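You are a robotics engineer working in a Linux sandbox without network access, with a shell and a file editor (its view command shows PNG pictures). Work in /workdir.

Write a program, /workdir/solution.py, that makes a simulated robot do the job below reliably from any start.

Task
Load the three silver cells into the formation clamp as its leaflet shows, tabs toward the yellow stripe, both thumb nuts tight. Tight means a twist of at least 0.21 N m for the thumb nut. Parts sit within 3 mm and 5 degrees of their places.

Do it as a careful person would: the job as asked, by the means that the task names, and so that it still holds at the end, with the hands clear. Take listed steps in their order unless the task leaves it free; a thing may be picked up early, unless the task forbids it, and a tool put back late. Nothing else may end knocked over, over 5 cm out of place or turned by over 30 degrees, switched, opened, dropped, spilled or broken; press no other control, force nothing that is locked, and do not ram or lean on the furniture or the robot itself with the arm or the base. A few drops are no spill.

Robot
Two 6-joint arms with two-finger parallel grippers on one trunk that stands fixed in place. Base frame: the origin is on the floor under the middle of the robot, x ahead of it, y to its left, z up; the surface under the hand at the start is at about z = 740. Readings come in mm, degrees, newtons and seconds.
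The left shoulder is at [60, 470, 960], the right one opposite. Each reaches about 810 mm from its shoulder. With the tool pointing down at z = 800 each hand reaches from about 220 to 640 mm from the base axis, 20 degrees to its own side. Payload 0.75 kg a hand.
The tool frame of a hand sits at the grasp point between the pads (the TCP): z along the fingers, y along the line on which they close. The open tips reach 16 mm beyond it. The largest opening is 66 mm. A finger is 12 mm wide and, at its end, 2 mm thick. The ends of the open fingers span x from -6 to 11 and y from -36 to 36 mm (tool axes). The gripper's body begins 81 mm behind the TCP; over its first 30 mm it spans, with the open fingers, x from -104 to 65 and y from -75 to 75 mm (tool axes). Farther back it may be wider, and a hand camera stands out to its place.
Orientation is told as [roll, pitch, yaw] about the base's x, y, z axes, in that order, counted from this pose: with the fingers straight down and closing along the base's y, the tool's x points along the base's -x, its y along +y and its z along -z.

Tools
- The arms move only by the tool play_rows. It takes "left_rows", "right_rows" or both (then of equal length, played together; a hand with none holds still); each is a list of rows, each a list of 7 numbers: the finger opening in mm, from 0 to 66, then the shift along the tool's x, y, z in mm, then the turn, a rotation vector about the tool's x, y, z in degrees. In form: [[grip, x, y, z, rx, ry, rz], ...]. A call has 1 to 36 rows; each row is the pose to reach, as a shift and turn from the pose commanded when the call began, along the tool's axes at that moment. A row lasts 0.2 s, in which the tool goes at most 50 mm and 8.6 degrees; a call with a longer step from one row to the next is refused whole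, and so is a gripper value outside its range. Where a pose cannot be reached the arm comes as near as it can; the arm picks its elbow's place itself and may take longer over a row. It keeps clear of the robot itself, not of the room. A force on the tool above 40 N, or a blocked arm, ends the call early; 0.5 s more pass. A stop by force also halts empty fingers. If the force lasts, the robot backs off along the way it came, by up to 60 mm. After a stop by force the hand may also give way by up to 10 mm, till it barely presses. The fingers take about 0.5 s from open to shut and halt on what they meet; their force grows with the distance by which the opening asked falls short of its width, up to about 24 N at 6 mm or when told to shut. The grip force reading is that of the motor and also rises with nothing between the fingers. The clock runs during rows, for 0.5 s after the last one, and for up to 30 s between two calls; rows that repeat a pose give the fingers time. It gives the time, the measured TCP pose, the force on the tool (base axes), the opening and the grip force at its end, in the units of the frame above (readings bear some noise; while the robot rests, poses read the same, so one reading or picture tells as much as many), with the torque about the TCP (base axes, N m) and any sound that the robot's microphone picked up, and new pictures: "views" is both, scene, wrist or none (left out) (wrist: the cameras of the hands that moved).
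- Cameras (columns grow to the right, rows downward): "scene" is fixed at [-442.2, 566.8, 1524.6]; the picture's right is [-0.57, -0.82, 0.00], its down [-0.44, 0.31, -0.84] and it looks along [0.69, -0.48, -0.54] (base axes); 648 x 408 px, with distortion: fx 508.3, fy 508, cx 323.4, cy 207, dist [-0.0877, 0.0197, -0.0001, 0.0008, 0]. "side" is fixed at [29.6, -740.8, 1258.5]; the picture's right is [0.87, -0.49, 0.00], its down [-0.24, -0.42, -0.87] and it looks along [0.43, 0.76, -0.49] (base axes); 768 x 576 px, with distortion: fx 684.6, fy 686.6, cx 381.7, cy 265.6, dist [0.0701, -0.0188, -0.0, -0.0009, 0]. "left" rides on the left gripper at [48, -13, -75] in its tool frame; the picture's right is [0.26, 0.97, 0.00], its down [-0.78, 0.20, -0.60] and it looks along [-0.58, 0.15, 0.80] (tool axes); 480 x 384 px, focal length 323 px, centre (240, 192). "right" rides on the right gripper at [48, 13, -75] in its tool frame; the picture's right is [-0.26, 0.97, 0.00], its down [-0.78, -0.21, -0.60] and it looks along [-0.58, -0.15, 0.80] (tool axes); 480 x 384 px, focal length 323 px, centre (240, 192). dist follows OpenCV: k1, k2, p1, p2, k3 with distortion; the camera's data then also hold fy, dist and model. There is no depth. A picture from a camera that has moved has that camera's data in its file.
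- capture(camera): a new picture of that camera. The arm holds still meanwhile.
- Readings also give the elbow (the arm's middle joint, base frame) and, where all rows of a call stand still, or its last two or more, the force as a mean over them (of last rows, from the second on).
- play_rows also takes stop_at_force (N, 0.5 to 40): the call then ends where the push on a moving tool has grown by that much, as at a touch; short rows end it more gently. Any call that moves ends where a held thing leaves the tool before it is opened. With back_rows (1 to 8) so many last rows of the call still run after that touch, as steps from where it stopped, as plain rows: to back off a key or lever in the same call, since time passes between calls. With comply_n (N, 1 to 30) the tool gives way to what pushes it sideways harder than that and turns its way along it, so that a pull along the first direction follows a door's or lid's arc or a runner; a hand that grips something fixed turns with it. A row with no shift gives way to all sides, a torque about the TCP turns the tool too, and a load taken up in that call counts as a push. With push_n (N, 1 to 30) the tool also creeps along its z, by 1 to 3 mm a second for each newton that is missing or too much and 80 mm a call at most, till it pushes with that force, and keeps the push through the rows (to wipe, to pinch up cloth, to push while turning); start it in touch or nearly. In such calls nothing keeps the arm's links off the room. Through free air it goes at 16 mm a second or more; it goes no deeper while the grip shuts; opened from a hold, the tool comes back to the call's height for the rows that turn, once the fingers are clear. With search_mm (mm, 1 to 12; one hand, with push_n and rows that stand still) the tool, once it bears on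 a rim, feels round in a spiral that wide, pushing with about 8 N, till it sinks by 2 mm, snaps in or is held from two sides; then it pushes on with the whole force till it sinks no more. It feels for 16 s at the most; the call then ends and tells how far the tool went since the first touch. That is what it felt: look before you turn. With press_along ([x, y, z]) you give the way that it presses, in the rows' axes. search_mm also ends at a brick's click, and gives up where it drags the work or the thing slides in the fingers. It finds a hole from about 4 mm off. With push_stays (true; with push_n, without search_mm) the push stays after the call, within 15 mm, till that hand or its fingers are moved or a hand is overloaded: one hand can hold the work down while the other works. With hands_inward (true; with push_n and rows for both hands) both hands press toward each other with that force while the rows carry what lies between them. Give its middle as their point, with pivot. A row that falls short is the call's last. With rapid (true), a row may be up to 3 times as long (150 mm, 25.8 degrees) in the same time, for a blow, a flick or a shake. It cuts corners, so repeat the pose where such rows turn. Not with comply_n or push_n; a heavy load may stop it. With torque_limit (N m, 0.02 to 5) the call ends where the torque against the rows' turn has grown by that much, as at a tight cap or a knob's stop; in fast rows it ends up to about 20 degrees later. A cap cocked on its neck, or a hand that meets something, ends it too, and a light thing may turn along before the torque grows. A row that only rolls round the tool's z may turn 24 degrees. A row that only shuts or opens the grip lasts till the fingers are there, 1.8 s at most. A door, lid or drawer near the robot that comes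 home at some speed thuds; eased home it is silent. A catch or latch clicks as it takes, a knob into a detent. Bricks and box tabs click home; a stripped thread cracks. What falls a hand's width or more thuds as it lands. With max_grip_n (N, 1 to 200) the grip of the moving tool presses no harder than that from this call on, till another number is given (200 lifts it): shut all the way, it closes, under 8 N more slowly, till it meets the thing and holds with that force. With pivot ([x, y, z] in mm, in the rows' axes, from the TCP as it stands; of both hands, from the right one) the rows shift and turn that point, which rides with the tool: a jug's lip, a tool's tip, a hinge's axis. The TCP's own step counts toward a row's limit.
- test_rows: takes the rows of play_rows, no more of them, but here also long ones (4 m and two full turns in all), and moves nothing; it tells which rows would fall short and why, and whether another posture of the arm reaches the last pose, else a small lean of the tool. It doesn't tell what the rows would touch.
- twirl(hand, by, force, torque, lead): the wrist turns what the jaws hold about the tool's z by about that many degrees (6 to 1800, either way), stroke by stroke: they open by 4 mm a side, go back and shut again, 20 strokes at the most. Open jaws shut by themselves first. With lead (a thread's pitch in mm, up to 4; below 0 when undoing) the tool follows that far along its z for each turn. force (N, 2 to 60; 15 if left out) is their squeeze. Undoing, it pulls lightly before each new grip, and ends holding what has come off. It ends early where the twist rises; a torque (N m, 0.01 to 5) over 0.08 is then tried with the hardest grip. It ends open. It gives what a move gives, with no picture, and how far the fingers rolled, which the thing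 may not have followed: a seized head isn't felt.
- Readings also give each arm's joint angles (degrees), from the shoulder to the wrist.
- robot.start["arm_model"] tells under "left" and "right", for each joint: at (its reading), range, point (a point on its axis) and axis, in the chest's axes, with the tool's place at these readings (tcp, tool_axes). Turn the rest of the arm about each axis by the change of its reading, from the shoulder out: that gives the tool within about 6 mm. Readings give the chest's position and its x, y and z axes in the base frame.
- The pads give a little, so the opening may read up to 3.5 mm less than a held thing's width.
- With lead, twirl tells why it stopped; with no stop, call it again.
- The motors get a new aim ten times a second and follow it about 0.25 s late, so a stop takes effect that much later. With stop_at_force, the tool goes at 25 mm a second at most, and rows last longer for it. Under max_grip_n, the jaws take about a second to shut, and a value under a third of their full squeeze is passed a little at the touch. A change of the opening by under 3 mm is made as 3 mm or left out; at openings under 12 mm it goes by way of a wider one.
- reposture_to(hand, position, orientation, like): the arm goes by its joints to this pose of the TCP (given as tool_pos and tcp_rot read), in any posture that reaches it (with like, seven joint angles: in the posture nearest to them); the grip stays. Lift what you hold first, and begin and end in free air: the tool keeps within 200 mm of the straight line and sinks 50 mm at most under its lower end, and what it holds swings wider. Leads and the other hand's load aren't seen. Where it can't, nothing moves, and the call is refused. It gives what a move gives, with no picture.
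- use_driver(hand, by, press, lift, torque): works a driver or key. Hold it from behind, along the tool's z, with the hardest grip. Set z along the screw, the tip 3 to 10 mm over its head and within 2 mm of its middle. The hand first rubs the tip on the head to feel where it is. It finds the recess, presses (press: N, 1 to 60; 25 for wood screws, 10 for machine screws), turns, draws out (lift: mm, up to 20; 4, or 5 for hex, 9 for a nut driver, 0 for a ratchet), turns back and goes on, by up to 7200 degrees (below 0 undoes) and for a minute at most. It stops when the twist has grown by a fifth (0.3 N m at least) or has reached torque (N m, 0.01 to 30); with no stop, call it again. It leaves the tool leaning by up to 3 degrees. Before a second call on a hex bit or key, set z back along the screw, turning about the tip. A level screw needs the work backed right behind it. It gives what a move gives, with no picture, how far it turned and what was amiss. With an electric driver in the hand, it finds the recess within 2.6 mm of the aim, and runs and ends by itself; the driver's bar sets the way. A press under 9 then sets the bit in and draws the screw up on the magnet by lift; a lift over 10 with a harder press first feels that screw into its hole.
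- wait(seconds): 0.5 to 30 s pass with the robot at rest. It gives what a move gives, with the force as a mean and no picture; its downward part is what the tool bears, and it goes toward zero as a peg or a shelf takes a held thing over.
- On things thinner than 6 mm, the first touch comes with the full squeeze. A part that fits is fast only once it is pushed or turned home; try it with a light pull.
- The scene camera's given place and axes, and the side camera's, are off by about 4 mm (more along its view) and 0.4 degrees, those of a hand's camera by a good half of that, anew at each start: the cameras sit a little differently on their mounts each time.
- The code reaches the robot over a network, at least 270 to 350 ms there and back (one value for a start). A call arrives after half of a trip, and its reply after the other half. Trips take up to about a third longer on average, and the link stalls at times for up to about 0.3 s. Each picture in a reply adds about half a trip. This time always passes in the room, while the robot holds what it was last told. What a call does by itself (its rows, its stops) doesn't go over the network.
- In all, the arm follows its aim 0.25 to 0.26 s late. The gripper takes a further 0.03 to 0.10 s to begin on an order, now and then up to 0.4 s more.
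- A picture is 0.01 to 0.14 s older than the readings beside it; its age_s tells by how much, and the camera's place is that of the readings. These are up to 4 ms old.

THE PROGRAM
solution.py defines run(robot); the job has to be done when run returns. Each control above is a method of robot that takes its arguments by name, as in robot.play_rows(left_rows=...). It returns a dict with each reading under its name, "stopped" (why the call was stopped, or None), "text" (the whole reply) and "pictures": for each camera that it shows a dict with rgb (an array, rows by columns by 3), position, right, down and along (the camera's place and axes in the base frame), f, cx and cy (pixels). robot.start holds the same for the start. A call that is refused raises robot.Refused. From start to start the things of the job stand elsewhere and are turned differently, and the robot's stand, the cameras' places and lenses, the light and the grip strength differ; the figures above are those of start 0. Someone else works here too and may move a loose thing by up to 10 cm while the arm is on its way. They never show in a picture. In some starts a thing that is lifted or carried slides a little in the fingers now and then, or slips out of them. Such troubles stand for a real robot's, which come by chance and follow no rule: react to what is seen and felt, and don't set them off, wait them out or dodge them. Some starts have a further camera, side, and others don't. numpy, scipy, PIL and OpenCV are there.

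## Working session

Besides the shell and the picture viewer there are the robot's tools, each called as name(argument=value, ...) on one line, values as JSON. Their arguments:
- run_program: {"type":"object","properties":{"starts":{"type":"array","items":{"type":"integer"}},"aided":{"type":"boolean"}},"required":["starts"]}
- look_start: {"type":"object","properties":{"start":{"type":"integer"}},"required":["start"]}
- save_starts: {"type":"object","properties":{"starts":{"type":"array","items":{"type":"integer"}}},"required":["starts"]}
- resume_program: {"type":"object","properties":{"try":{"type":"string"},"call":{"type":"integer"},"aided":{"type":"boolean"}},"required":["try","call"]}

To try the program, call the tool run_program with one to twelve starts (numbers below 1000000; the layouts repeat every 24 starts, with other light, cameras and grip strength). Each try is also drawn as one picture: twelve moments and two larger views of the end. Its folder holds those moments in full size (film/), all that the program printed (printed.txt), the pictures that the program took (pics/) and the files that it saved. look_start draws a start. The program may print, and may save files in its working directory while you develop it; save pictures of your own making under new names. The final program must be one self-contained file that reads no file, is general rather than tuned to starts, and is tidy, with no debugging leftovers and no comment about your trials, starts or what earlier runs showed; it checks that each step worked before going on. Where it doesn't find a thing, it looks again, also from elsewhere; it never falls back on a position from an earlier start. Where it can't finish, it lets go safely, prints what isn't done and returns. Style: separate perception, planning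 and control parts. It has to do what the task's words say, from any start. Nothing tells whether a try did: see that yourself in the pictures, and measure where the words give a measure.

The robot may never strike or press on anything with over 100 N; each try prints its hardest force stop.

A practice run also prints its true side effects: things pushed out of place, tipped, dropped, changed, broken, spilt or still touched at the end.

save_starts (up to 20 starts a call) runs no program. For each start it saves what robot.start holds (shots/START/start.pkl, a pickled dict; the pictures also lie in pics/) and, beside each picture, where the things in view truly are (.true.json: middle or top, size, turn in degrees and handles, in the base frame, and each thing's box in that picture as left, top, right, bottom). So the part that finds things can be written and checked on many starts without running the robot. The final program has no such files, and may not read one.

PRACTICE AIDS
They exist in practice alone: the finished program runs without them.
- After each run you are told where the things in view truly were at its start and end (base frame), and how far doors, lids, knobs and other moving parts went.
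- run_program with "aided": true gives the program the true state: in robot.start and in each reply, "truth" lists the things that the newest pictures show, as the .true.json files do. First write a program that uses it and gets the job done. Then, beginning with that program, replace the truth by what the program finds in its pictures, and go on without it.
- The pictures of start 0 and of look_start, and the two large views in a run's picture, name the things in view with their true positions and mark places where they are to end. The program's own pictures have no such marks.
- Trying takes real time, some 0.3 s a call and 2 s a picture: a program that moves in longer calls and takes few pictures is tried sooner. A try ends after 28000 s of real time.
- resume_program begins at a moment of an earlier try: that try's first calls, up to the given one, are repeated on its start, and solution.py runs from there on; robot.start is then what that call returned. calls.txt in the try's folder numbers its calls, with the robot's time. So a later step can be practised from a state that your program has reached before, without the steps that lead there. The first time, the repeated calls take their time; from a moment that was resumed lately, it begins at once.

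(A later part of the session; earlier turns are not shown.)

View /workdir/pics/m.png

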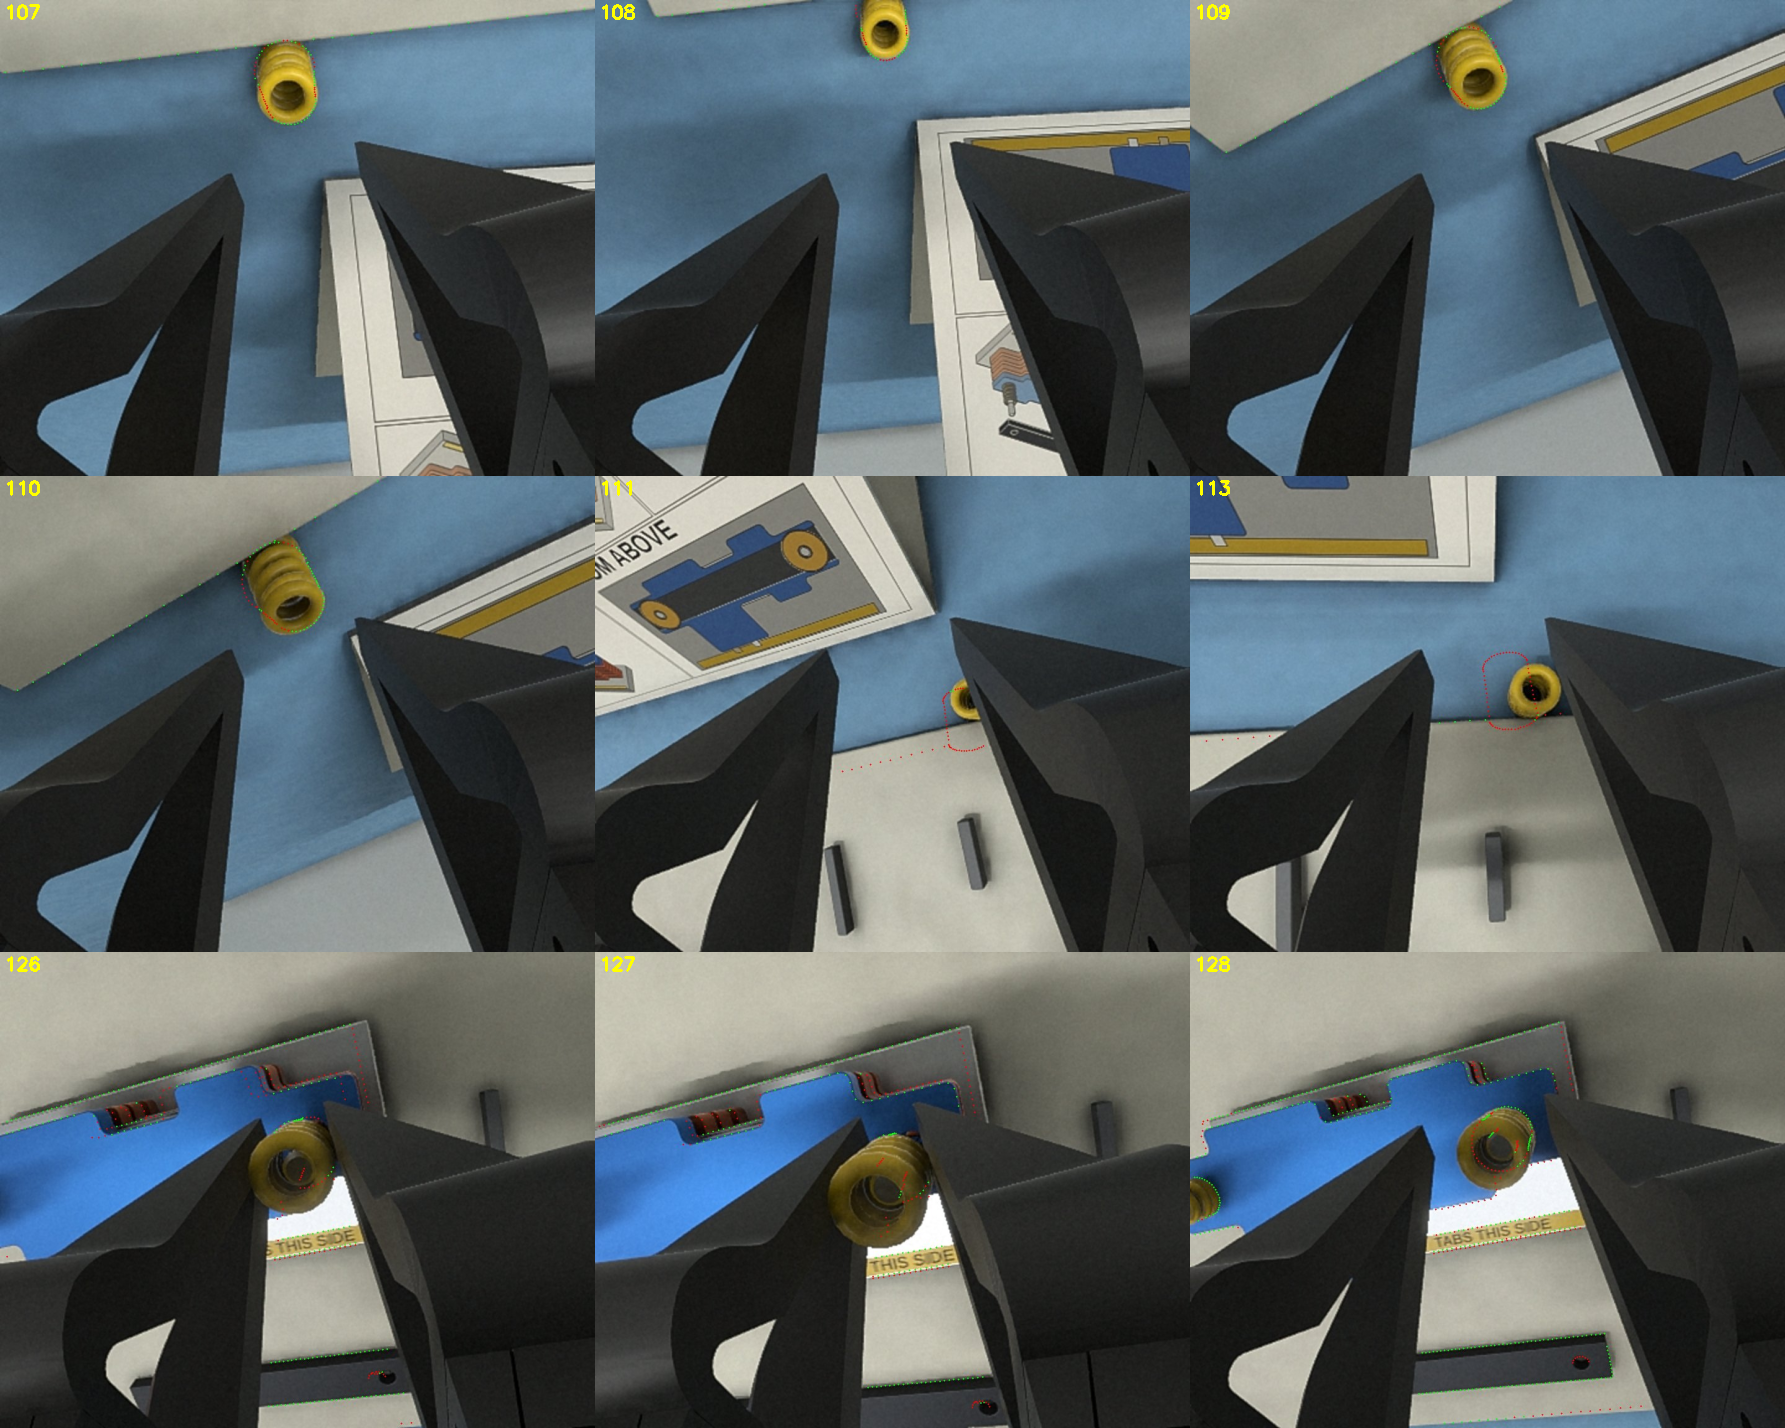

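```bash
cd /workdir && cat src/c_xsearch.py src/e_scene.py
```

```text
# ======================================================================
# Perception: finding things whose place is not known
# ======================================================================

FLAT = information((12, 12, 0.15), (0.1, 0.1, 20))
ROUGH = information((12, 12, 4), (0.01, 0.01, 20))
ASKEW = information((12, 12, 1.5), (6, 6, 20))
SEARCH_GRID = Relief.grid(0)[50:290, 110:590]
CLAMP_GRID = Relief.grid(0)[110:250, 260:440]


def plan_evidence(views, paint, grid, known):
    """Seen from above, for or against a paint at each grid point: from -1 to 1, 0 if unseen."""
    total, weights = 0, 1e-12
    for view in views:
        pixels = view.project(grid)
        weight = view.shows(pixels) * (sample(view.silhouette(known), pixels) < 0.5)
        weight = weight / np.sum((grid - view.camera[:3, 3]) ** 2, -1)
        total = total + weight * (2 * np.clip(sample(view.paint(paint), pixels), 0, 1) - 1)
        weights = weights + weight
    return (total / weights).astype(np.float32)


def stencil(solid, frame, grain):
    """A filter that answers 1 to a solid's outline filled with its paint and ringed by others."""
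    reach = int((np.linalg.norm(solid.outline, axis=1).max() + 10) / grain)
    offsets = (np.indices((2 * reach + 1,) * 2).transpose(1, 2, 0) - reach) * grain
    depth = solid.depth_at(offsets @ frame[:2, :2])
    inside, ring = depth > 0, (depth < -2) & (depth > -10)
    return ((inside / inside.sum() - ring / ring.sum()) / 2).astype(np.float32)


def best_outline(views, solids, grid, known, yaws=range(0, 360, 5), attitude=np.eye(4)):
    """The score and flat pose of the best match of some solids' outlines on a grid."""
    grain = grid[1, 0, 0] - grid[0, 0, 0]
    evidence = [plan_evidence(views, solid.paint, grid + solid.high * UP, known) for solid in solids]
    best = (-np.inf, None)
    for yaw in yaws:
        frame = flat_pose(0, 0, 0, yaw) @ attitude
        score = np.mean([cv2.filter2D(plan, -1, stencil(solid, frame, grain), borderType=cv2.BORDER_CONSTANT)
                         for plan, solid in zip(evidence, solids)], 0)
        if score.max() > best[0]:
            best = score.max(), pose(grid[np.unravel_index(score.argmax(), score.shape)]) @ frame
    return best


def overlap(views, thing, known):
    """How well a part's silhouettes and the patches of its paint there cover each other."""
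    common = either = 0
    for view in views:
        shape = view.silhouette([thing])
        clear = widened(shape, 4) & ~view.covered & ~view.silhouette(known)
        painted = widened(view.paint(thing.solids[0].paint) > 0.5, 2)
        painted = ~widened(~painted, 2)
        common += (shape & painted & clear).sum()
        either += ((shape | painted) & clear).sum()
    return common / (either + 30)


def best_fit(views, guesses, known, relief):
    """Of (kind, level pose) guesses, the part that fits the views best, with its score.

    A part is taken to lie level and the right way up unless something else fits clearly better.
    """
    fitted = []
    for kind, frame in guesses:
        thing = Thing(kind, relief.laid(kind, frame), ROUGH)
        fit_poses(views, [thing], known + [thing], reaches=(12, 6))
        level = thing.pose
        odd = 0.04 * (tilt_of(level) > 45 and kind != "spring")
        options = [(relief.laid(kind, level), FLAT, odd)]
        tipped = relief.settled(kind, level)
        if gap(tipped, level)[1] > 3:
            options.append((tipped, ASKEW, odd + 0.03))
        for start, firmness, handicap in options:
            thing = Thing(kind, start, firmness)
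            thing.firmness = np.linalg.inv(fit_poses(views, [thing], known + [thing], reaches=(6, 4, 2.5))[1])
            score = (overlap(views, thing, known) + thing.agreement) / 2 - handicap
            fitted.append((score if thing.agreement > 0.4 else 0, thing))
    return max(fitted, key=lambda pair: pair[0])


def find_flat_part(views, kind, known, relief):
    """A carrier, cell, plate or bar that is not among the known things, or None."""
    attitudes = [np.eye(4)] if kind == "bar" else [np.eye(4), TURNED_OVER]
    for grid in (SEARCH_GRID, CLAMP_GRID + 30 * UP, CLAMP_GRID + 60 * UP):
        matches = [best_outline(views, SHAPES[kind][:1], grid, known, attitude=attitude) for attitude in attitudes]
        guesses = [(kind, frame) for score, frame in matches if score > 0.3]
        score, thing = best_fit(views, guesses, known, relief) if guesses else (0, None)
        if score > 0.5:
            return thing
    return None


def yellow_spots(views, known):
    """Where yellow patches of the size of a spring or nut lie, the most often seen first."""
    spots = []
    for view in views:
        mask = (view.paint("yellow") > 0.5) & ~view.covered & ~widened(view.silhouette(known), 2)
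        _, _, stats, middles = cv2.connectedComponentsWithStats(widened(mask, 1).astype(np.uint8))
        points = view.on_plane(middles, 5)
        areas = stats[:, 4] * np.sum((points - view.camera[:3, 3]) ** 2, 1) / view.focal ** 2
        spots += list(points[(areas > 180) & (areas < 1400) & (BOARD.depth_at(points) > -110)
                             & (points[:, 0] < 205)])
    spots, middles = np.reshape(spots, (-1, 3)), []
    while len(spots):
        near = np.linalg.norm(spots[:, None] - spots, axis=2) < 18
        group = near[near.sum(1).argmax()]
        middles.append(spots[group].mean(0))
        spots = spots[~group]
    return middles


def find_round_part(views, spot, kinds, known, relief):
    """The spring or nut, standing or not, that lies at a spot, with its score."""
    attitudes = {"spring": [(0, 0)] + [(yaw, 90) for yaw in range(0, 180, 45)],
                 "nut": [(0, 0), (0, 180)] + [(yaw, 90) for yaw in range(0, 360, 60)]}
    guesses = [(kind, flat_pose(*spot, yaw) @ pose(axes=turn(X_AXIS, tilt)) @ pose(-KINDS[kind].middle))
               for kind in kinds for yaw, tilt in attitudes[kind]]
    views = [view for view in views if view.shows(view.project(spot))]
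    return best_fit(views, guesses, known, relief) if views else (0, None)


def table_depths(view):
    """For each pixel, how far inside the kit board's outline its ray meets the table's level."""
    pixels = np.indices(view.covered.shape)[::-1].transpose(1, 2, 0)
    return BOARD.depth_at(view.on_plane(pixels, TABLE_LEVEL))


def table_tint(views):
    """The table's colour, from the strip of it that runs round the kit board."""
    strips = [~view.covered & (np.abs(table_depths(view) + 18) < 12) for view in views]
    return np.median(np.vstack([np.c_[view.red[strip], view.blue[strip]] for view, strip in zip(views, strips)]), 0)


def sight_lines(view, known, table):
    """For each pixel, 1 if it shows the bare table, the kit board or one of the known things; else 0."""
    tint = np.dstack([view.red, view.blue])
    clear = (table_depths(view) > -12) & (np.linalg.norm(tint, axis=2) < 0.2)
    clear |= np.linalg.norm(tint - table, axis=2) < 0.2
    for thing in known:
        shape = view.silhouette([thing])
        clear |= widened(shape, 3) & widened(shape & (view.paint(thing.solids[0].paint) > 0.5), 8)
    return ~widened(~clear, 1)


class Clutter:
    """What lies beside the kit and is no part of it: the space that no view has seen through."""
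    LEVELS = np.r_[0, 30:100:10]

    def __init__(self):
        self.looks = np.zeros((len(self.LEVELS), *Relief.SIZE), np.int16)
        self.free, self.table = self.looks > 0, None

    def carve(self, view, known):
        clear = sight_lines(view, known, self.table)
        for looks, free, level in zip(self.looks, self.free, self.LEVELS):
            pixels = view.project(Relief.grid(TABLE_LEVEL + level))
            seen = view.shows(pixels)
            looks += seen
            free |= seen & (sample(clear, pixels) > 0.5)

    def tiers(self):
        """Heights to allow for where the bare table does not show, with the overhangs up to each level."""
        grid = Relief.grid(TABLE_LEVEL)
        bare = (BOARD.depth_at(grid) > -6) | (grid[..., 0] < BOARD.outline[:, 0].min()) | self.free[0]
        foreign = widened(~widened(bare, 6), 6)
        inward = cv2.distanceTransform(foreign.astype(np.uint8), cv2.DIST_L2, 5) * Relief.GRAIN
        beyond = grid[..., 0] - BOARD.outline[:, 0].max()
        tiers = [np.minimum(1.5 * inward, np.where(beyond > 50, 270, 100))]
        around = widened(foreign & (beyond < 0), 25)
        for looks, free, level in zip(self.looks[1:], self.free[1:], self.LEVELS[1:]):
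            hull = around & (looks >= 2) & ~free
            tiers.append(np.maximum(tiers[-1], (level + 8) * widened(~widened(~hull, 4), 6)))
        return TABLE_LEVEL + np.array(tiers, np.float32)


class Undercut:
    """Like a relief, but a point may lie under what overhangs it, and no margin is kept round the clutter."""
    HEADROOM = 8.0

    def __init__(self, things, tiers):
        disc = cv2.getStructuringElement(cv2.MORPH_ELLIPSE, (9, 9))
        self.reliefs = [Relief(things, cv2.erode(ground, disc)) for ground in tiers]

    def under(self, points, radius=0):
        tier = np.searchsorted(TABLE_LEVEL + Clutter.LEVELS[:-1] - self.HEADROOM, points[..., 2])
        return np.choose(tier, [relief.under(points, radius) for relief in self.reliefs])


# ======================================================================
# Perception: what is where
# ======================================================================


class Scene:
    """The kit board, the clamp's base and the parts found so far, in the kit's frame."""
    UNREST = np.linalg.inv(information((0.3, 0.3, 0.05), (0.03, 0.03, 0.2)))
    IN_HAND = information((3, 0.8, 2.5), (1.5, 6, 1.5))
    ON_BOARD = information((6, 6, 0.1), (0.05, 0.05, 2))

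    def __init__(self):
        self.board = Thing("board", np.eye(4))
        self.base = Thing("base", np.eye(4), self.ON_BOARD)
        self.parts, self.last_seen, self.colours = [], [], {}
        self.clutter, self.tiers = Clutter(), Relief([self.board]).heights[None]

    @property
    def things(self):
        return [self.board, self.base] + self.parts

    def relief(self, without=None, undercut=False):
        things = [thing for thing in self.things[1:] if thing is not without]
        return Undercut([self.board] + things, self.tiers) if undercut else Relief(things, self.tiers[-1])

    def overhangs(self, points):
        """Whether clutter rises close beside or over any of the points."""
        return (Relief([], self.tiers[-1]).under(points, 10) > points[..., 2] + 20).any()

    def screened(self, part, view):
        """Whether clutter may stand between a part and the camera."""
        return self.overhangs(np.linspace(part.pose[:3, 3], view.camera[:3, 3] - 20 * UP, 60))

    def missing(self, kind):
        return KINDS[kind].count - sum(part.kind == kind for part in self.parts)

    def loose(self, kind):
        return [part for part in self.parts if part.kind == kind and not part.placed]

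    @property
    def incomplete(self):
        return any(self.missing(kind) for kind in KINDS)

    @property
    def mounted(self):
        return [self.base] + [part for part in self.parts if part.placed]

    @property
    def clamp_lost(self):
        """Whether the last picture should have shown the clamp, and did not."""
        expected, matched = np.sum([(thing.expected, thing.matched) for thing in self.mounted], 0)
        return expected > 60 and matched < 0.15 * expected

    def forget(self, parts):
        self.parts = [part for part in self.parts if part not in parts]
        self.last_seen += [part.pose[:3, 3] * (1, 1, 0) for part in parts]

    def map_ground(self, views, keep_out):
        """Takes in what the views show of the clutter; keep_out holds further heights to stay above."""
        if self.clutter.table is None:
            self.clutter.table = table_tint(views)
        for view in views:
            self.clutter.carve(view, [thing for thing in self.things[1:] if not self.screened(thing, view)])
        self.tiers = np.maximum(self.clutter.tiers(), np.maximum(Relief([self.board]).heights, keep_out))

    def view(self, arm, picture, camera):
        cover = finger_cover(picture, arm.calibration.mount, arm.opening)
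        return View(picture, camera, self.colours[arm.side], cover)

    def find_kit(self, arm, picture, colour):
        """Starts an arm's calibration from a picture of the kit; tells if it showed the kit."""
        self.colours[arm.side], calibration = colour, arm.calibration
        view = self.view(arm, picture, arm.reading @ calibration.mount)
        grid = np.insert(np.mgrid[100:900:3, -600:600:3].transpose(1, 2, 0), 2, BOARD_HEIGHT, 2)
        score, frame = best_outline([view], [BASE, STRIPE], grid.astype(float), [])
        calibration.restart(self.base.pose @ inverse(frame))
        prediction = calibration.predict_camera(arm.reading)
        view.camera, base = prediction[0], Thing("base", self.base.pose)
        covariances = fit_poses([view], [base], [base], np.linalg.inv(prediction[1]), (18, 12, 6, 3))
        if score < 0.25 or base.agreement < 0.6 or base.matched < 150:
            return False
        calibration.correct(prediction, view.camera, 4 * covariances[0])
        self.observe(arm, picture)
        return True

    def find_clamp(self, views):
        """Finds the clamp's base anew by its stripe, and moves what is on it along."""
        loose = [part for part in self.parts if not part.placed]
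        yaws = yaw_of(self.base.pose) + np.arange(-45, 46, 3)
        fits = []
        for guess in (self.base.pose, best_outline(views, [STRIPE], SEARCH_GRID, loose, yaws)[1]):
            base, *load = (Thing(thing.kind, guess @ inverse(self.base.pose) @ thing.pose) for thing in self.mounted)
            base.firmness = self.ON_BOARD
            covariance = fit_poses(views, [base], [base] + load + loose, reaches=(12, 6, 3))[1]
            fits.append((base.agreement, base.pose @ inverse(self.base.pose), covariance))
        _, shift, covariance = max(fits, key=lambda fit: fit[0])
        for thing in self.mounted:
            thing.pose = shift @ thing.pose
        self.base.firmness = np.linalg.inv(covariance + 9 * self.UNREST)

    def follow_held(self, arm, view):
        """Finds how the part in the hand lies in it, and masks it out of the view.

        The black rests on the kit board would pass for edges of a black part.
        """
        part, tool = arm.held, view.camera @ inverse(arm.calibration.mount)
        part.pose = tool @ arm.hold
        lever = np.eye(6)
        lever[:3, 3:] = np.cross(apply(tool, PINCH) - part.pose[:3, 3], np.eye(3))
        lever = np.kron(np.eye(2), tool[:3, :3].T) @ lever
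        part.firmness = lever.T @ self.IN_HAND @ lever
        if part.solids[0].paint == "black":
            view.covered = view.covered | widened(view.silhouette([self.board]), 5)
        fit_part(view, part, self.things, (14, 7, 4, 2.5))
        arm.hold = inverse(tool) @ part.pose
        view.covered = view.covered | widened(view.silhouette([part]), 3)

    def observe(self, arm, picture):
        """Brings the camera, the arm's calibration and the parts in view into agreement."""
        prediction = arm.calibration.predict_camera(arm.reading)
        camera, spread, _ = prediction
        view = self.view(arm, picture, camera)
        if arm.held is not None:
            self.follow_held(arm, view)
        doubt = np.degrees(np.sqrt(np.trace(spread[3:, 3:])))
        reaches = (26, 18, 12, 6, 3) if doubt > 0.8 else (10, 5, 2.5)
        resting = [thing for thing in self.things[1:] if thing is not arm.held]
        before = [part.pose for part in resting]
        trusted = resting
        for last in (False, True):
            covariances = fit_poses([view], [self.board] + trusted, [self.board] + resting,
                                    np.linalg.inv(spread), reaches)
            agreeing = [part for part in trusted if part.agreement > 0.4 or part.matched < 4]
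            if last or len(agreeing) == len(trusted):
                break
            trusted, view.camera = agreeing, camera
            for part, frame in zip(resting, before):
                part.pose = frame
        for part, covariance in zip(trusted, covariances[2:]):
            if part.matched >= 8:
                part.firmness = np.linalg.inv(covariance + self.UNREST)
        for part in resting:
            if part.placed and (part not in trusted or part.matched < 30):
                part.pose = self.base.pose @ inverse(before[0]) @ part.pose
        arm.calibration.correct(prediction, view.camera, covariances[0])
        arm.read(arm.reply)
        return view

    def discover(self, views):
        """Looks in the views for the parts that are not known yet."""
        for kind in KINDS:
            while self.missing(kind) and not KINDS[kind].round:
                part = find_flat_part(views, kind, self.things, Relief(self.things))
                if part is None:
                    break
                self.parts.append(part)
        kinds = [kind for kind in KINDS if KINDS[kind].round and self.missing(kind)]
        spots = yellow_spots(views, self.things)[:8] if kinds else []
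        found = [find_round_part(views, spot, kinds, self.things, Relief(self.things)) for spot in spots]
        for _, part in sorted((pair for pair in found if pair[0] > 0.5), key=lambda pair: -pair[0]):
            if self.missing(part.kind) and all(gap(part.pose, other.pose)[0] > 17 for other in self.parts):
                self.parts.append(part)
```

```bash
cd /workdir && cat src/c_vision.py src/d_calibration.py
```

```text
# ======================================================================
# Perception: pictures, edges and pose fits
# ======================================================================

EDGE_TRUST = {None: 0.5, "steel": 0.5}
MODEL_ERROR = 0.3


def ramp(values, zero, one):
    return np.clip((values - zero) / (one - zero), 0, 1)


def widened(mask, radius):
    disc = cv2.getStructuringElement(cv2.MORPH_ELLIPSE, (2 * radius + 1,) * 2)
    return cv2.dilate(mask.astype(np.uint8), disc) > 0


def sample(image, places):
    places = places.astype(np.float32)
    return cv2.remap(image.astype(np.float32, copy=False), places[..., 0], places[..., 1],
                     cv2.INTER_LINEAR, borderMode=cv2.BORDER_REPLICATE)


class View:
    """One picture of a hand camera, with its colours told relative to the kit board's."""

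    def __init__(self, picture, camera, board_colour, covered):
        self.rgb = picture["rgb"].astype(np.float32)
        self.focal = picture["f"]
        self.centre = np.array([picture["cx"], picture["cy"]]) - 0.5
        self.camera, self.covered = camera, covered
        logs = np.log(cv2.GaussianBlur(self.rgb, (0, 0), 0.7) + 6) - np.log(board_colour + 6)
        self.red, self.blue = logs[..., 0] - logs[..., 1], logs[..., 2] - logs[..., 1]
        self.light = logs.max(2)
        self.paints = {}

    def paint(self, name):
        """For each pixel, how well it agrees with a paint: 0 or less for no, 1 or more for yes."""
        if name not in self.paints:
            self.paints[name] = self.match_paint(name).astype(np.float32)
        return self.paints[name]

    def match_paint(self, name):
        red, blue, light = self.red, self.blue, self.light
        lit = ramp(light, -2.0, -1.5)
        if name == "orange":
            return ramp(red, 0.08, 0.36) * ramp(blue + 1.6 * red, -0.25, 0.0)
        if name == "blue":
            return ramp(blue - red, 0.85, 1.15) * lit
        if name == "yellow":
            return ramp(blue, -0.15, -0.6) * ramp(blue + 1.6 * red, 0.0, -0.25)
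        if name == "stripe":
            return ramp(blue, -0.08, -0.33) * ramp(blue + 1.6 * red, 0.05, -0.15)
        if name == "black":
            return np.clip(0.3 - light, 0, 2.5) / 0.9 * ramp(np.hypot(red, blue), 0.5, 0.3) - 0.7
        warmth = cv2.GaussianBlur(red - blue, (0, 0), 0.8)
        if name == "steel":
            return np.clip(0.05 - warmth, 0, 0.2) / 0.09 * ramp(warmth, -0.45, -0.3) * lit - 0.85
        return ramp(warmth, -0.55, -0.15) * ramp(warmth, 0.5, 0.25) * lit

    def project(self, points):
        local = apply(inverse(self.camera), points)
        return local[..., :2] / np.maximum(local[..., 2:], 1.0) * self.focal + self.centre

    def rays(self, pixels):
        slopes = (pixels - self.centre) / self.focal
        return np.concatenate([slopes, np.ones_like(slopes[..., :1])], -1) @ self.camera[:3, :3].T

    def on_plane(self, pixels, height):
        rays, eye = self.rays(pixels), self.camera[:3, 3]
        return eye + rays * (height - eye[2]) / np.minimum(rays[..., 2:], -0.05)

    def shows(self, pixels, border=3):
        """Which pixels lie in the picture and clear of the fingers."""
        size = np.array(self.covered.shape[::-1])
        index = np.clip(np.round(pixels), 0, size - 1).astype(int)
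        inside = ((pixels >= border) & (pixels <= size - 1 - border)).all(-1)
        return inside & ~self.covered[index[..., 1], index[..., 0]]

    def silhouette(self, things):
        """The pixels that the things take up, the kit board aside."""
        mask = np.zeros(self.covered.shape, np.uint8)
        for thing in things:
            for solid in thing.solids:
                if solid is BOARD:
                    continue
                low, high = (self.project(apply(thing.pose, np.insert(solid.outline, 2, z, 1)))
                             for z in (solid.low, solid.high))
                low, high = (np.clip(16 * ring, -1e5, 1e5).astype(np.int32) for ring in (low, high))
                sides = np.stack([low, high, np.roll(high, 1, 0), np.roll(low, 1, 0)], 1)
                for polygon in [low, high, *sides]:
                    cv2.fillPoly(mask, [polygon], 1, shift=4)
        return mask > 0


def hidden(points, eye, things, owner=None):
    """Which points the things hide from the eye; the owner is the thing they lie on."""
    out = np.zeros(len(points), bool)
    for thing in things:
        into = inverse(thing.pose)
        local, local_eye = apply(into, points), apply(into, eye)
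        for solid in thing.solids:
            out |= solid.hides(local_eye, local, -0.7 if thing is owner else 0.7)
    return out


def edge_offsets(view, pixels, normals, paint, reach):
    """Where, along each normal, the paint ends (px); NaN where it doesn't within reach."""
    steps = np.arange(-reach - 4, reach + 4.1, 0.5)
    across = np.c_[-normals[:, 1], normals[:, 0]]
    lines = pixels[:, None] + steps[:, None] * normals[:, None]
    strips = [lines + side * across[:, None] for side in (-1, 0, 1)]
    colours = np.mean([sample(view.rgb, strip) for strip in strips], 0)
    change = np.zeros(lines.shape[:2])
    change[:, 1:-1] = np.linalg.norm(colours[:, 2:] - colours[:, :-2], axis=2)
    if paint:
        match = np.mean([sample(view.paint(paint), strip) for strip in strips], 0)
        total = np.cumsum(match, 1)
        drop = (total[:, 7:-9] - total[:, 2:-14] - total[:, 13:-3] + total[:, 8:-8]) / 5
    else:
        drop = change[:, 8:-8] / 30
    clear = view.shows(lines, 0)
    clear = clear[:, 8:-8] & clear[:, 3:-13] & clear[:, 13:-3]
    merit = np.minimum(drop, 1) * clear * np.exp(-0.5 * (steps[8:-8] / reach) ** 2)
    best, rows = merit.argmax(1), np.arange(len(pixels))
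    found = (drop[rows, best] > 0.35) & clear[rows, best]
    near = np.arange(-3, 4)
    window = change[rows[:, None], best[:, None] + 8 + near]
    peak = best + 8 + near[(window * np.exp(-0.5 * (near / 3.0) ** 2)).argmax(1)]
    around = change[rows[:, None], peak[:, None] + np.arange(-2, 3)]
    weights = np.maximum(around - 0.5 * around.max(1, keepdims=True), 1e-6)
    offsets = steps[peak] + 0.5 * (weights @ np.arange(-2, 3)) / weights.sum(1)
    return np.where(found, offsets, np.nan)


def match_edges(view, thing, scenery, reach):
    """The thing's visible edge points, their normals in the picture and where each was found."""
    eye, rows = view.camera[:3, 3], []
    own_eye = apply(inverse(thing.pose), eye)
    close_fit = thing.kind in FACES and reach <= 5 and unit(own_eye)[2] > 0.35
    for solid in [FACES[thing.kind]] if close_fit else thing.solids:
        if solid.edges == "none":
            continue
        local, tangents, outward = solid.visible_edges(own_eye)
        points = apply(thing.pose, local)
        pixels = view.project(points)
        keep = view.shows(pixels) & (apply(inverse(view.camera), points)[:, 2] > 20)
        if keep.any():
            keep[keep] = ~hidden(points[keep], eye, scenery, thing)
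        alike = [other for other in scenery if other is not thing and other.solids[0].paint == solid.paint]
        if keep.any() and solid.paint in ("orange", "yellow"):
            keep[keep] = ~hidden(eye + 4 * (points[keep] - eye), eye, alike)
        if not keep.any():
            continue
        local, pixels = local[keep], pixels[keep]
        heading = view.project(apply(thing.pose, local + tangents[keep])) - pixels
        normals = unit(np.c_[heading[:, 1], -heading[:, 0]])
        away = view.project(apply(thing.pose, local + outward[keep])) - pixels
        normals *= np.sign((normals * away).sum(1))[:, None]
        offsets = edge_offsets(view, pixels, normals, solid.paint, reach)
        weight = np.clip(np.linalg.norm(heading, axis=1), 0.2, 1.0) * EDGE_TRUST.get(solid.paint, 1)
        targets = (normals * pixels).sum(1) + offsets
        thing.expected += len(local)
        rows.append(np.c_[local, normals, targets, weight][np.isfinite(offsets)])
    return np.vstack(rows) if rows else np.zeros((0, 7))


def edge_equations(view, thing, matches):
    """Misfits in px, and their slopes against a nudge of the thing and of the camera."""
    points, normals = apply(thing.pose, matches[:, :3]), matches[:, 3:5]
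    local = apply(inverse(view.camera), points)
    slopes = local[:, :2] / local[:, 2:]
    misfit = (normals * (slopes * view.focal + view.centre)).sum(1) - matches[:, 5]
    pull = np.c_[normals, -(normals * slopes).sum(1)] * view.focal / local[:, 2:]
    pull = pull @ view.camera[:3, :3].T
    by_thing = np.c_[pull, np.cross(points - thing.pose[:3, 3], pull)]
    by_camera = -np.c_[pull, np.cross(points - view.camera[:3, 3], pull)]
    return misfit, by_thing, by_camera


def fit_poses(views, things, scenery, camera_firmness=None, reaches=(8, 4, 2.5)):
    """Moves the things, as far as their firmness allows, onto the edges in the views.

    With a camera_firmness, the camera of the only view moves too. Returns the covariance of
    the camera's pose followed by those of the things.
    """
    def frames():
        return [views[0].camera] + [thing.pose for thing in things]

    priors = frames()
    firmness = [camera_firmness] + [thing.firmness for thing in things]
    for reach in reaches:
        for thing in things:
            thing.expected = 0
        matches = [(view, n, match_edges(view, thing, scenery, reach))
                   for view in views for n, thing in enumerate(things, 1)]
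        for tolerance in (reach, 0.6 * reach, 0.4 * reach):
            normal, gradient = np.zeros((6 * len(priors),) * 2), np.zeros(6 * len(priors))
            for n, (frame, firm) in enumerate(zip(frames(), firmness)):
                block = slice(6 * n, 6 * n + 6)
                normal[block, block] = information(1e-4, 1e-4) if firm is None else firm
                gradient[block] = normal[block, block] @ difference(frame, priors[n])
            for thing in things:
                thing.matched = 0
            for view, n, match in matches:
                misfit, by_thing, by_camera = edge_equations(view, things[n - 1], match)
                blur = np.hypot(1, MODEL_ERROR * np.linalg.norm(by_thing[:, :3], axis=1))
                weight = match[:, 6] / (blur * (1 + (misfit / (tolerance * blur)) ** 2)) ** 2
                slopes, index = np.c_[by_camera, by_thing], np.r_[0:6, 6 * n:6 * n + 6]
                normal[np.ix_(index, index)] += slopes.T @ (slopes * weight[:, None])
                gradient[index] += slopes.T @ (misfit * weight)
                things[n - 1].matched += int((np.abs(misfit) < 1.25 * blur).sum())
            step = -np.linalg.solve(normal, gradient).reshape(-1, 6)
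            if camera_firmness is not None:
                views[0].camera = nudged(views[0].camera, step[0])
            for thing, move in zip(things, step[1:]):
                if thing.firmness is not None:
                    thing.pose = nudged(thing.pose, move)
    covariance = np.linalg.inv(normal)
    return [covariance[n:n + 6, n:n + 6] for n in range(0, len(normal), 6)]


def fit_part(view, part, scenery, reaches):
    """Fits one part; a bar also from guesses along its length, till one of its ends is found."""
    start = part.pose
    for shift in (0, -7, 7, -14, 14, -21, 21) if part.kind == "bar" else ():
        trial = Thing("bar", start @ pose(shift * Y_AXIS), part.firmness)
        others = [trial if thing is part else thing for thing in scenery]
        fit_poses([view], [trial], others, reaches=reaches)
        at_end = np.abs(match_edges(view, trial, others, 2.5)[:, 1]) > BAR_REACH - 0.1
        if at_end.sum() > 5:
            part.pose = start @ pose(shift * Y_AXIS)
            break
    fit_poses([view], [part], scenery, reaches=reaches)


def board_colour(picture):
    """The kit board's colour in a picture that shows much of it."""
    rgb = cv2.blur(picture["rgb"], (5, 5)).reshape(-1, 3).astype(float)
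    logs = np.log(rgb + 6)
    tint = np.c_[logs[:, 0] - logs[:, 1], logs[:, 2] - logs[:, 1]]
    chosen = (np.abs(tint - (0.05, -0.1)).max(1) < 0.2) & (rgb[:, 1] > 70)
    for radius in (0.08, 0.05, 0.03, 0.03):
        if not chosen.any():
            return None
        middle = np.median(tint[chosen], 0)
        chosen = (np.linalg.norm(tint - middle, axis=1) < radius) & (rgb[:, 1] > 70)
    return np.median(rgb[chosen], 0) if chosen.mean() > 0.02 else None


def finger_cover(picture, mount, opening, margin=4):
    """The pixels that the fingers take up."""
    cover = np.zeros(picture["rgb"].shape[:2], np.uint8)
    for side in (-1, 1):
        local = apply(inverse(mount), finger_corners(opening, side)[1:])
        pixels = local[..., :2] / np.maximum(local[..., 2:], 2) * picture["f"]
        pixels += (picture["cx"], picture["cy"])
        for pair in zip(pixels, pixels[1:]):
            cv2.fillConvexPoly(cover, cv2.convexHull(np.vstack(pair).astype(np.int32)), 1)
    return widened(cover, margin)


def mount_from_fingers(shots, mount, colour):
    """The camera's place on the hand, from the fingers' outlines in (picture, opening) pairs."""
    views = [View(picture, mount, colour, np.zeros(picture["rgb"].shape[:2], bool))
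             for picture, _ in shots]
    shift = np.zeros(3)
    for reach in (20, 14, 8, 4, 2.5):
        slopes, misfits = [], []
        for view, (_, opening), side in ((v, s, side) for v, s in zip(views, shots) for side in (-1, 1)):
            view.camera = pose(shift) @ mount
            inside = view.project(np.array([0, side * (opening / 2 + 4), -5]))
            for start, end in (FINGER_EDGES + (0, opening / 2, 0)) * (1, side, 1):
                points = start + np.linspace(0.12, 0.88, 14)[:, None] * (end - start)
                pixels = view.project(points)
                normal = unit((pixels[-1] - pixels[0])[::-1] * (1, -1))
                normals = np.tile(normal * np.sign(normal @ (pixels[0] - inside)), (14, 1))
                offsets = edge_offsets(view, pixels, normals, "black", reach)
                rows = np.c_[points, normals, (normals * pixels).sum(1) + offsets]
                misfit, _, by_camera = edge_equations(view, Thing("", np.eye(4)),
                                                      rows[np.isfinite(offsets)])
                slopes.append(by_camera[:, :3])
                misfits.append(misfit)
        slopes, misfits, step = np.vstack(slopes), np.hstack(misfits), np.zeros(3)
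        for tolerance in (reach, 0.5 * reach, 0.3 * reach):
            weighted = slopes.T / (1 + ((misfits + slopes @ step) / tolerance) ** 2) ** 2
            step = -np.linalg.solve(weighted @ slopes + np.eye(3), weighted @ misfits + shift)
        shift += step
    return pose(shift) @ mount


# ======================================================================
# Perception: where a hand truly is
# ======================================================================


def tool_reading(reply, side):
    spin = Rotation.from_euler("xyz", reply[side + "_tcp_rot"], degrees=True).as_matrix()
    return pose(reply[side + "_tool_pos"], spin @ FINGERS_DOWN)


def camera_reading(picture):
    axes = np.array([picture["right"], picture["down"], picture["along"]], float).T
    return pose(picture["position"], orthonormal(axes))


class Calibration:
    """Kalman filter that takes an arm's readings to the tool's true pose in the kit's frame.

    The state holds six joint offsets, then nudges of the arm's stand, of the hand on the
    wrist, and a remainder that fades as the hand travels.
    """
    REMAINDER = np.r_[[0.6] * 3, np.radians([0.12] * 3)]
    FADING_LENGTH = 120.0

    def __init__(self, kinematics, mount):
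        self.kinematics, self.mount = kinematics, mount
        self.restart(np.eye(4))

    def restart(self, stand):
        """Begins anew from a rough pose of the robot's base in the kit's frame."""
        self.stand, self.state, self.last = stand, np.zeros(24), None
        self.covariance = np.diag(np.r_[
            np.radians([0.7, 0.7, 0.9, 2.5, 2, 3]), [35, 35, 7], np.radians([0.7, 0.7, 4]),
            [1] * 3, np.radians([0.7] * 3), self.REMAINDER] ** 2)

    def travel(self, reading):
        """Lets the remainder fade over the way since the last reading."""
        if self.last is not None:
            shift, degrees = gap(reading, self.last)
            keep = np.r_[np.ones(18), np.full(6, np.exp(-(shift + 2 * degrees) / self.FADING_LENGTH))]
            self.state *= keep
            self.covariance *= np.outer(keep, keep)
            self.covariance[18:, 18:] += np.diag((1 - keep[18:] ** 2) * self.REMAINDER ** 2)
        self.last = reading

    def base(self, state=None):
        """The robot's base, as this arm has it, in the kit's frame."""
        shoulder = self.kinematics.shoulder
        nudge = (self.state if state is None else state)[6:12]
        return self.stand @ nudged(pose(shoulder), nudge) @ pose(-shoulder)

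    def true_tool(self, reading, state=None):
        offsets, _, hand, remainder = (self.state if state is None else state).reshape(4, 6)
        arm = self.kinematics
        joints = arm.joints(reading)
        tool = arm.tool(joints + np.degrees(offsets)) @ inverse(arm.tool(joints)) @ reading
        return nudged(self.base(state) @ tool @ nudged(np.eye(4), hand), remainder)

    def joints_for(self, tools):
        """The joint readings at which the tool is truly at those poses."""
        offsets, _, hand, _ = self.state.reshape(4, 6)
        bare = inverse(self.base()) @ tools @ inverse(nudged(np.eye(4), hand))
        return self.kinematics.joints(bare) - np.degrees(offsets)

    def predict_camera(self, reading):
        """The camera's pose, that pose's covariance, and its slopes against the state."""
        camera = self.true_tool(reading) @ self.mount
        slopes = np.array([difference(self.true_tool(reading, self.state + step) @ self.mount, camera)
                           for step in 1e-5 * np.eye(24)]).T / 1e-5
        spread = slopes @ self.covariance @ slopes.T + np.linalg.inv(information(0.2, 0.04))
        return camera, spread, slopes

    def correct(self, prediction, camera, covariance):
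        """Takes in the camera pose that a picture gave when fitted from that prediction."""
        expected, spread, slopes = prediction
        gain = self.covariance @ slopes.T @ np.linalg.inv(spread)
        self.state += gain @ difference(camera, expected)
        self.covariance -= gain @ (spread - covariance) @ gain.T
        self.covariance = (self.covariance + self.covariance.T) / 2
```

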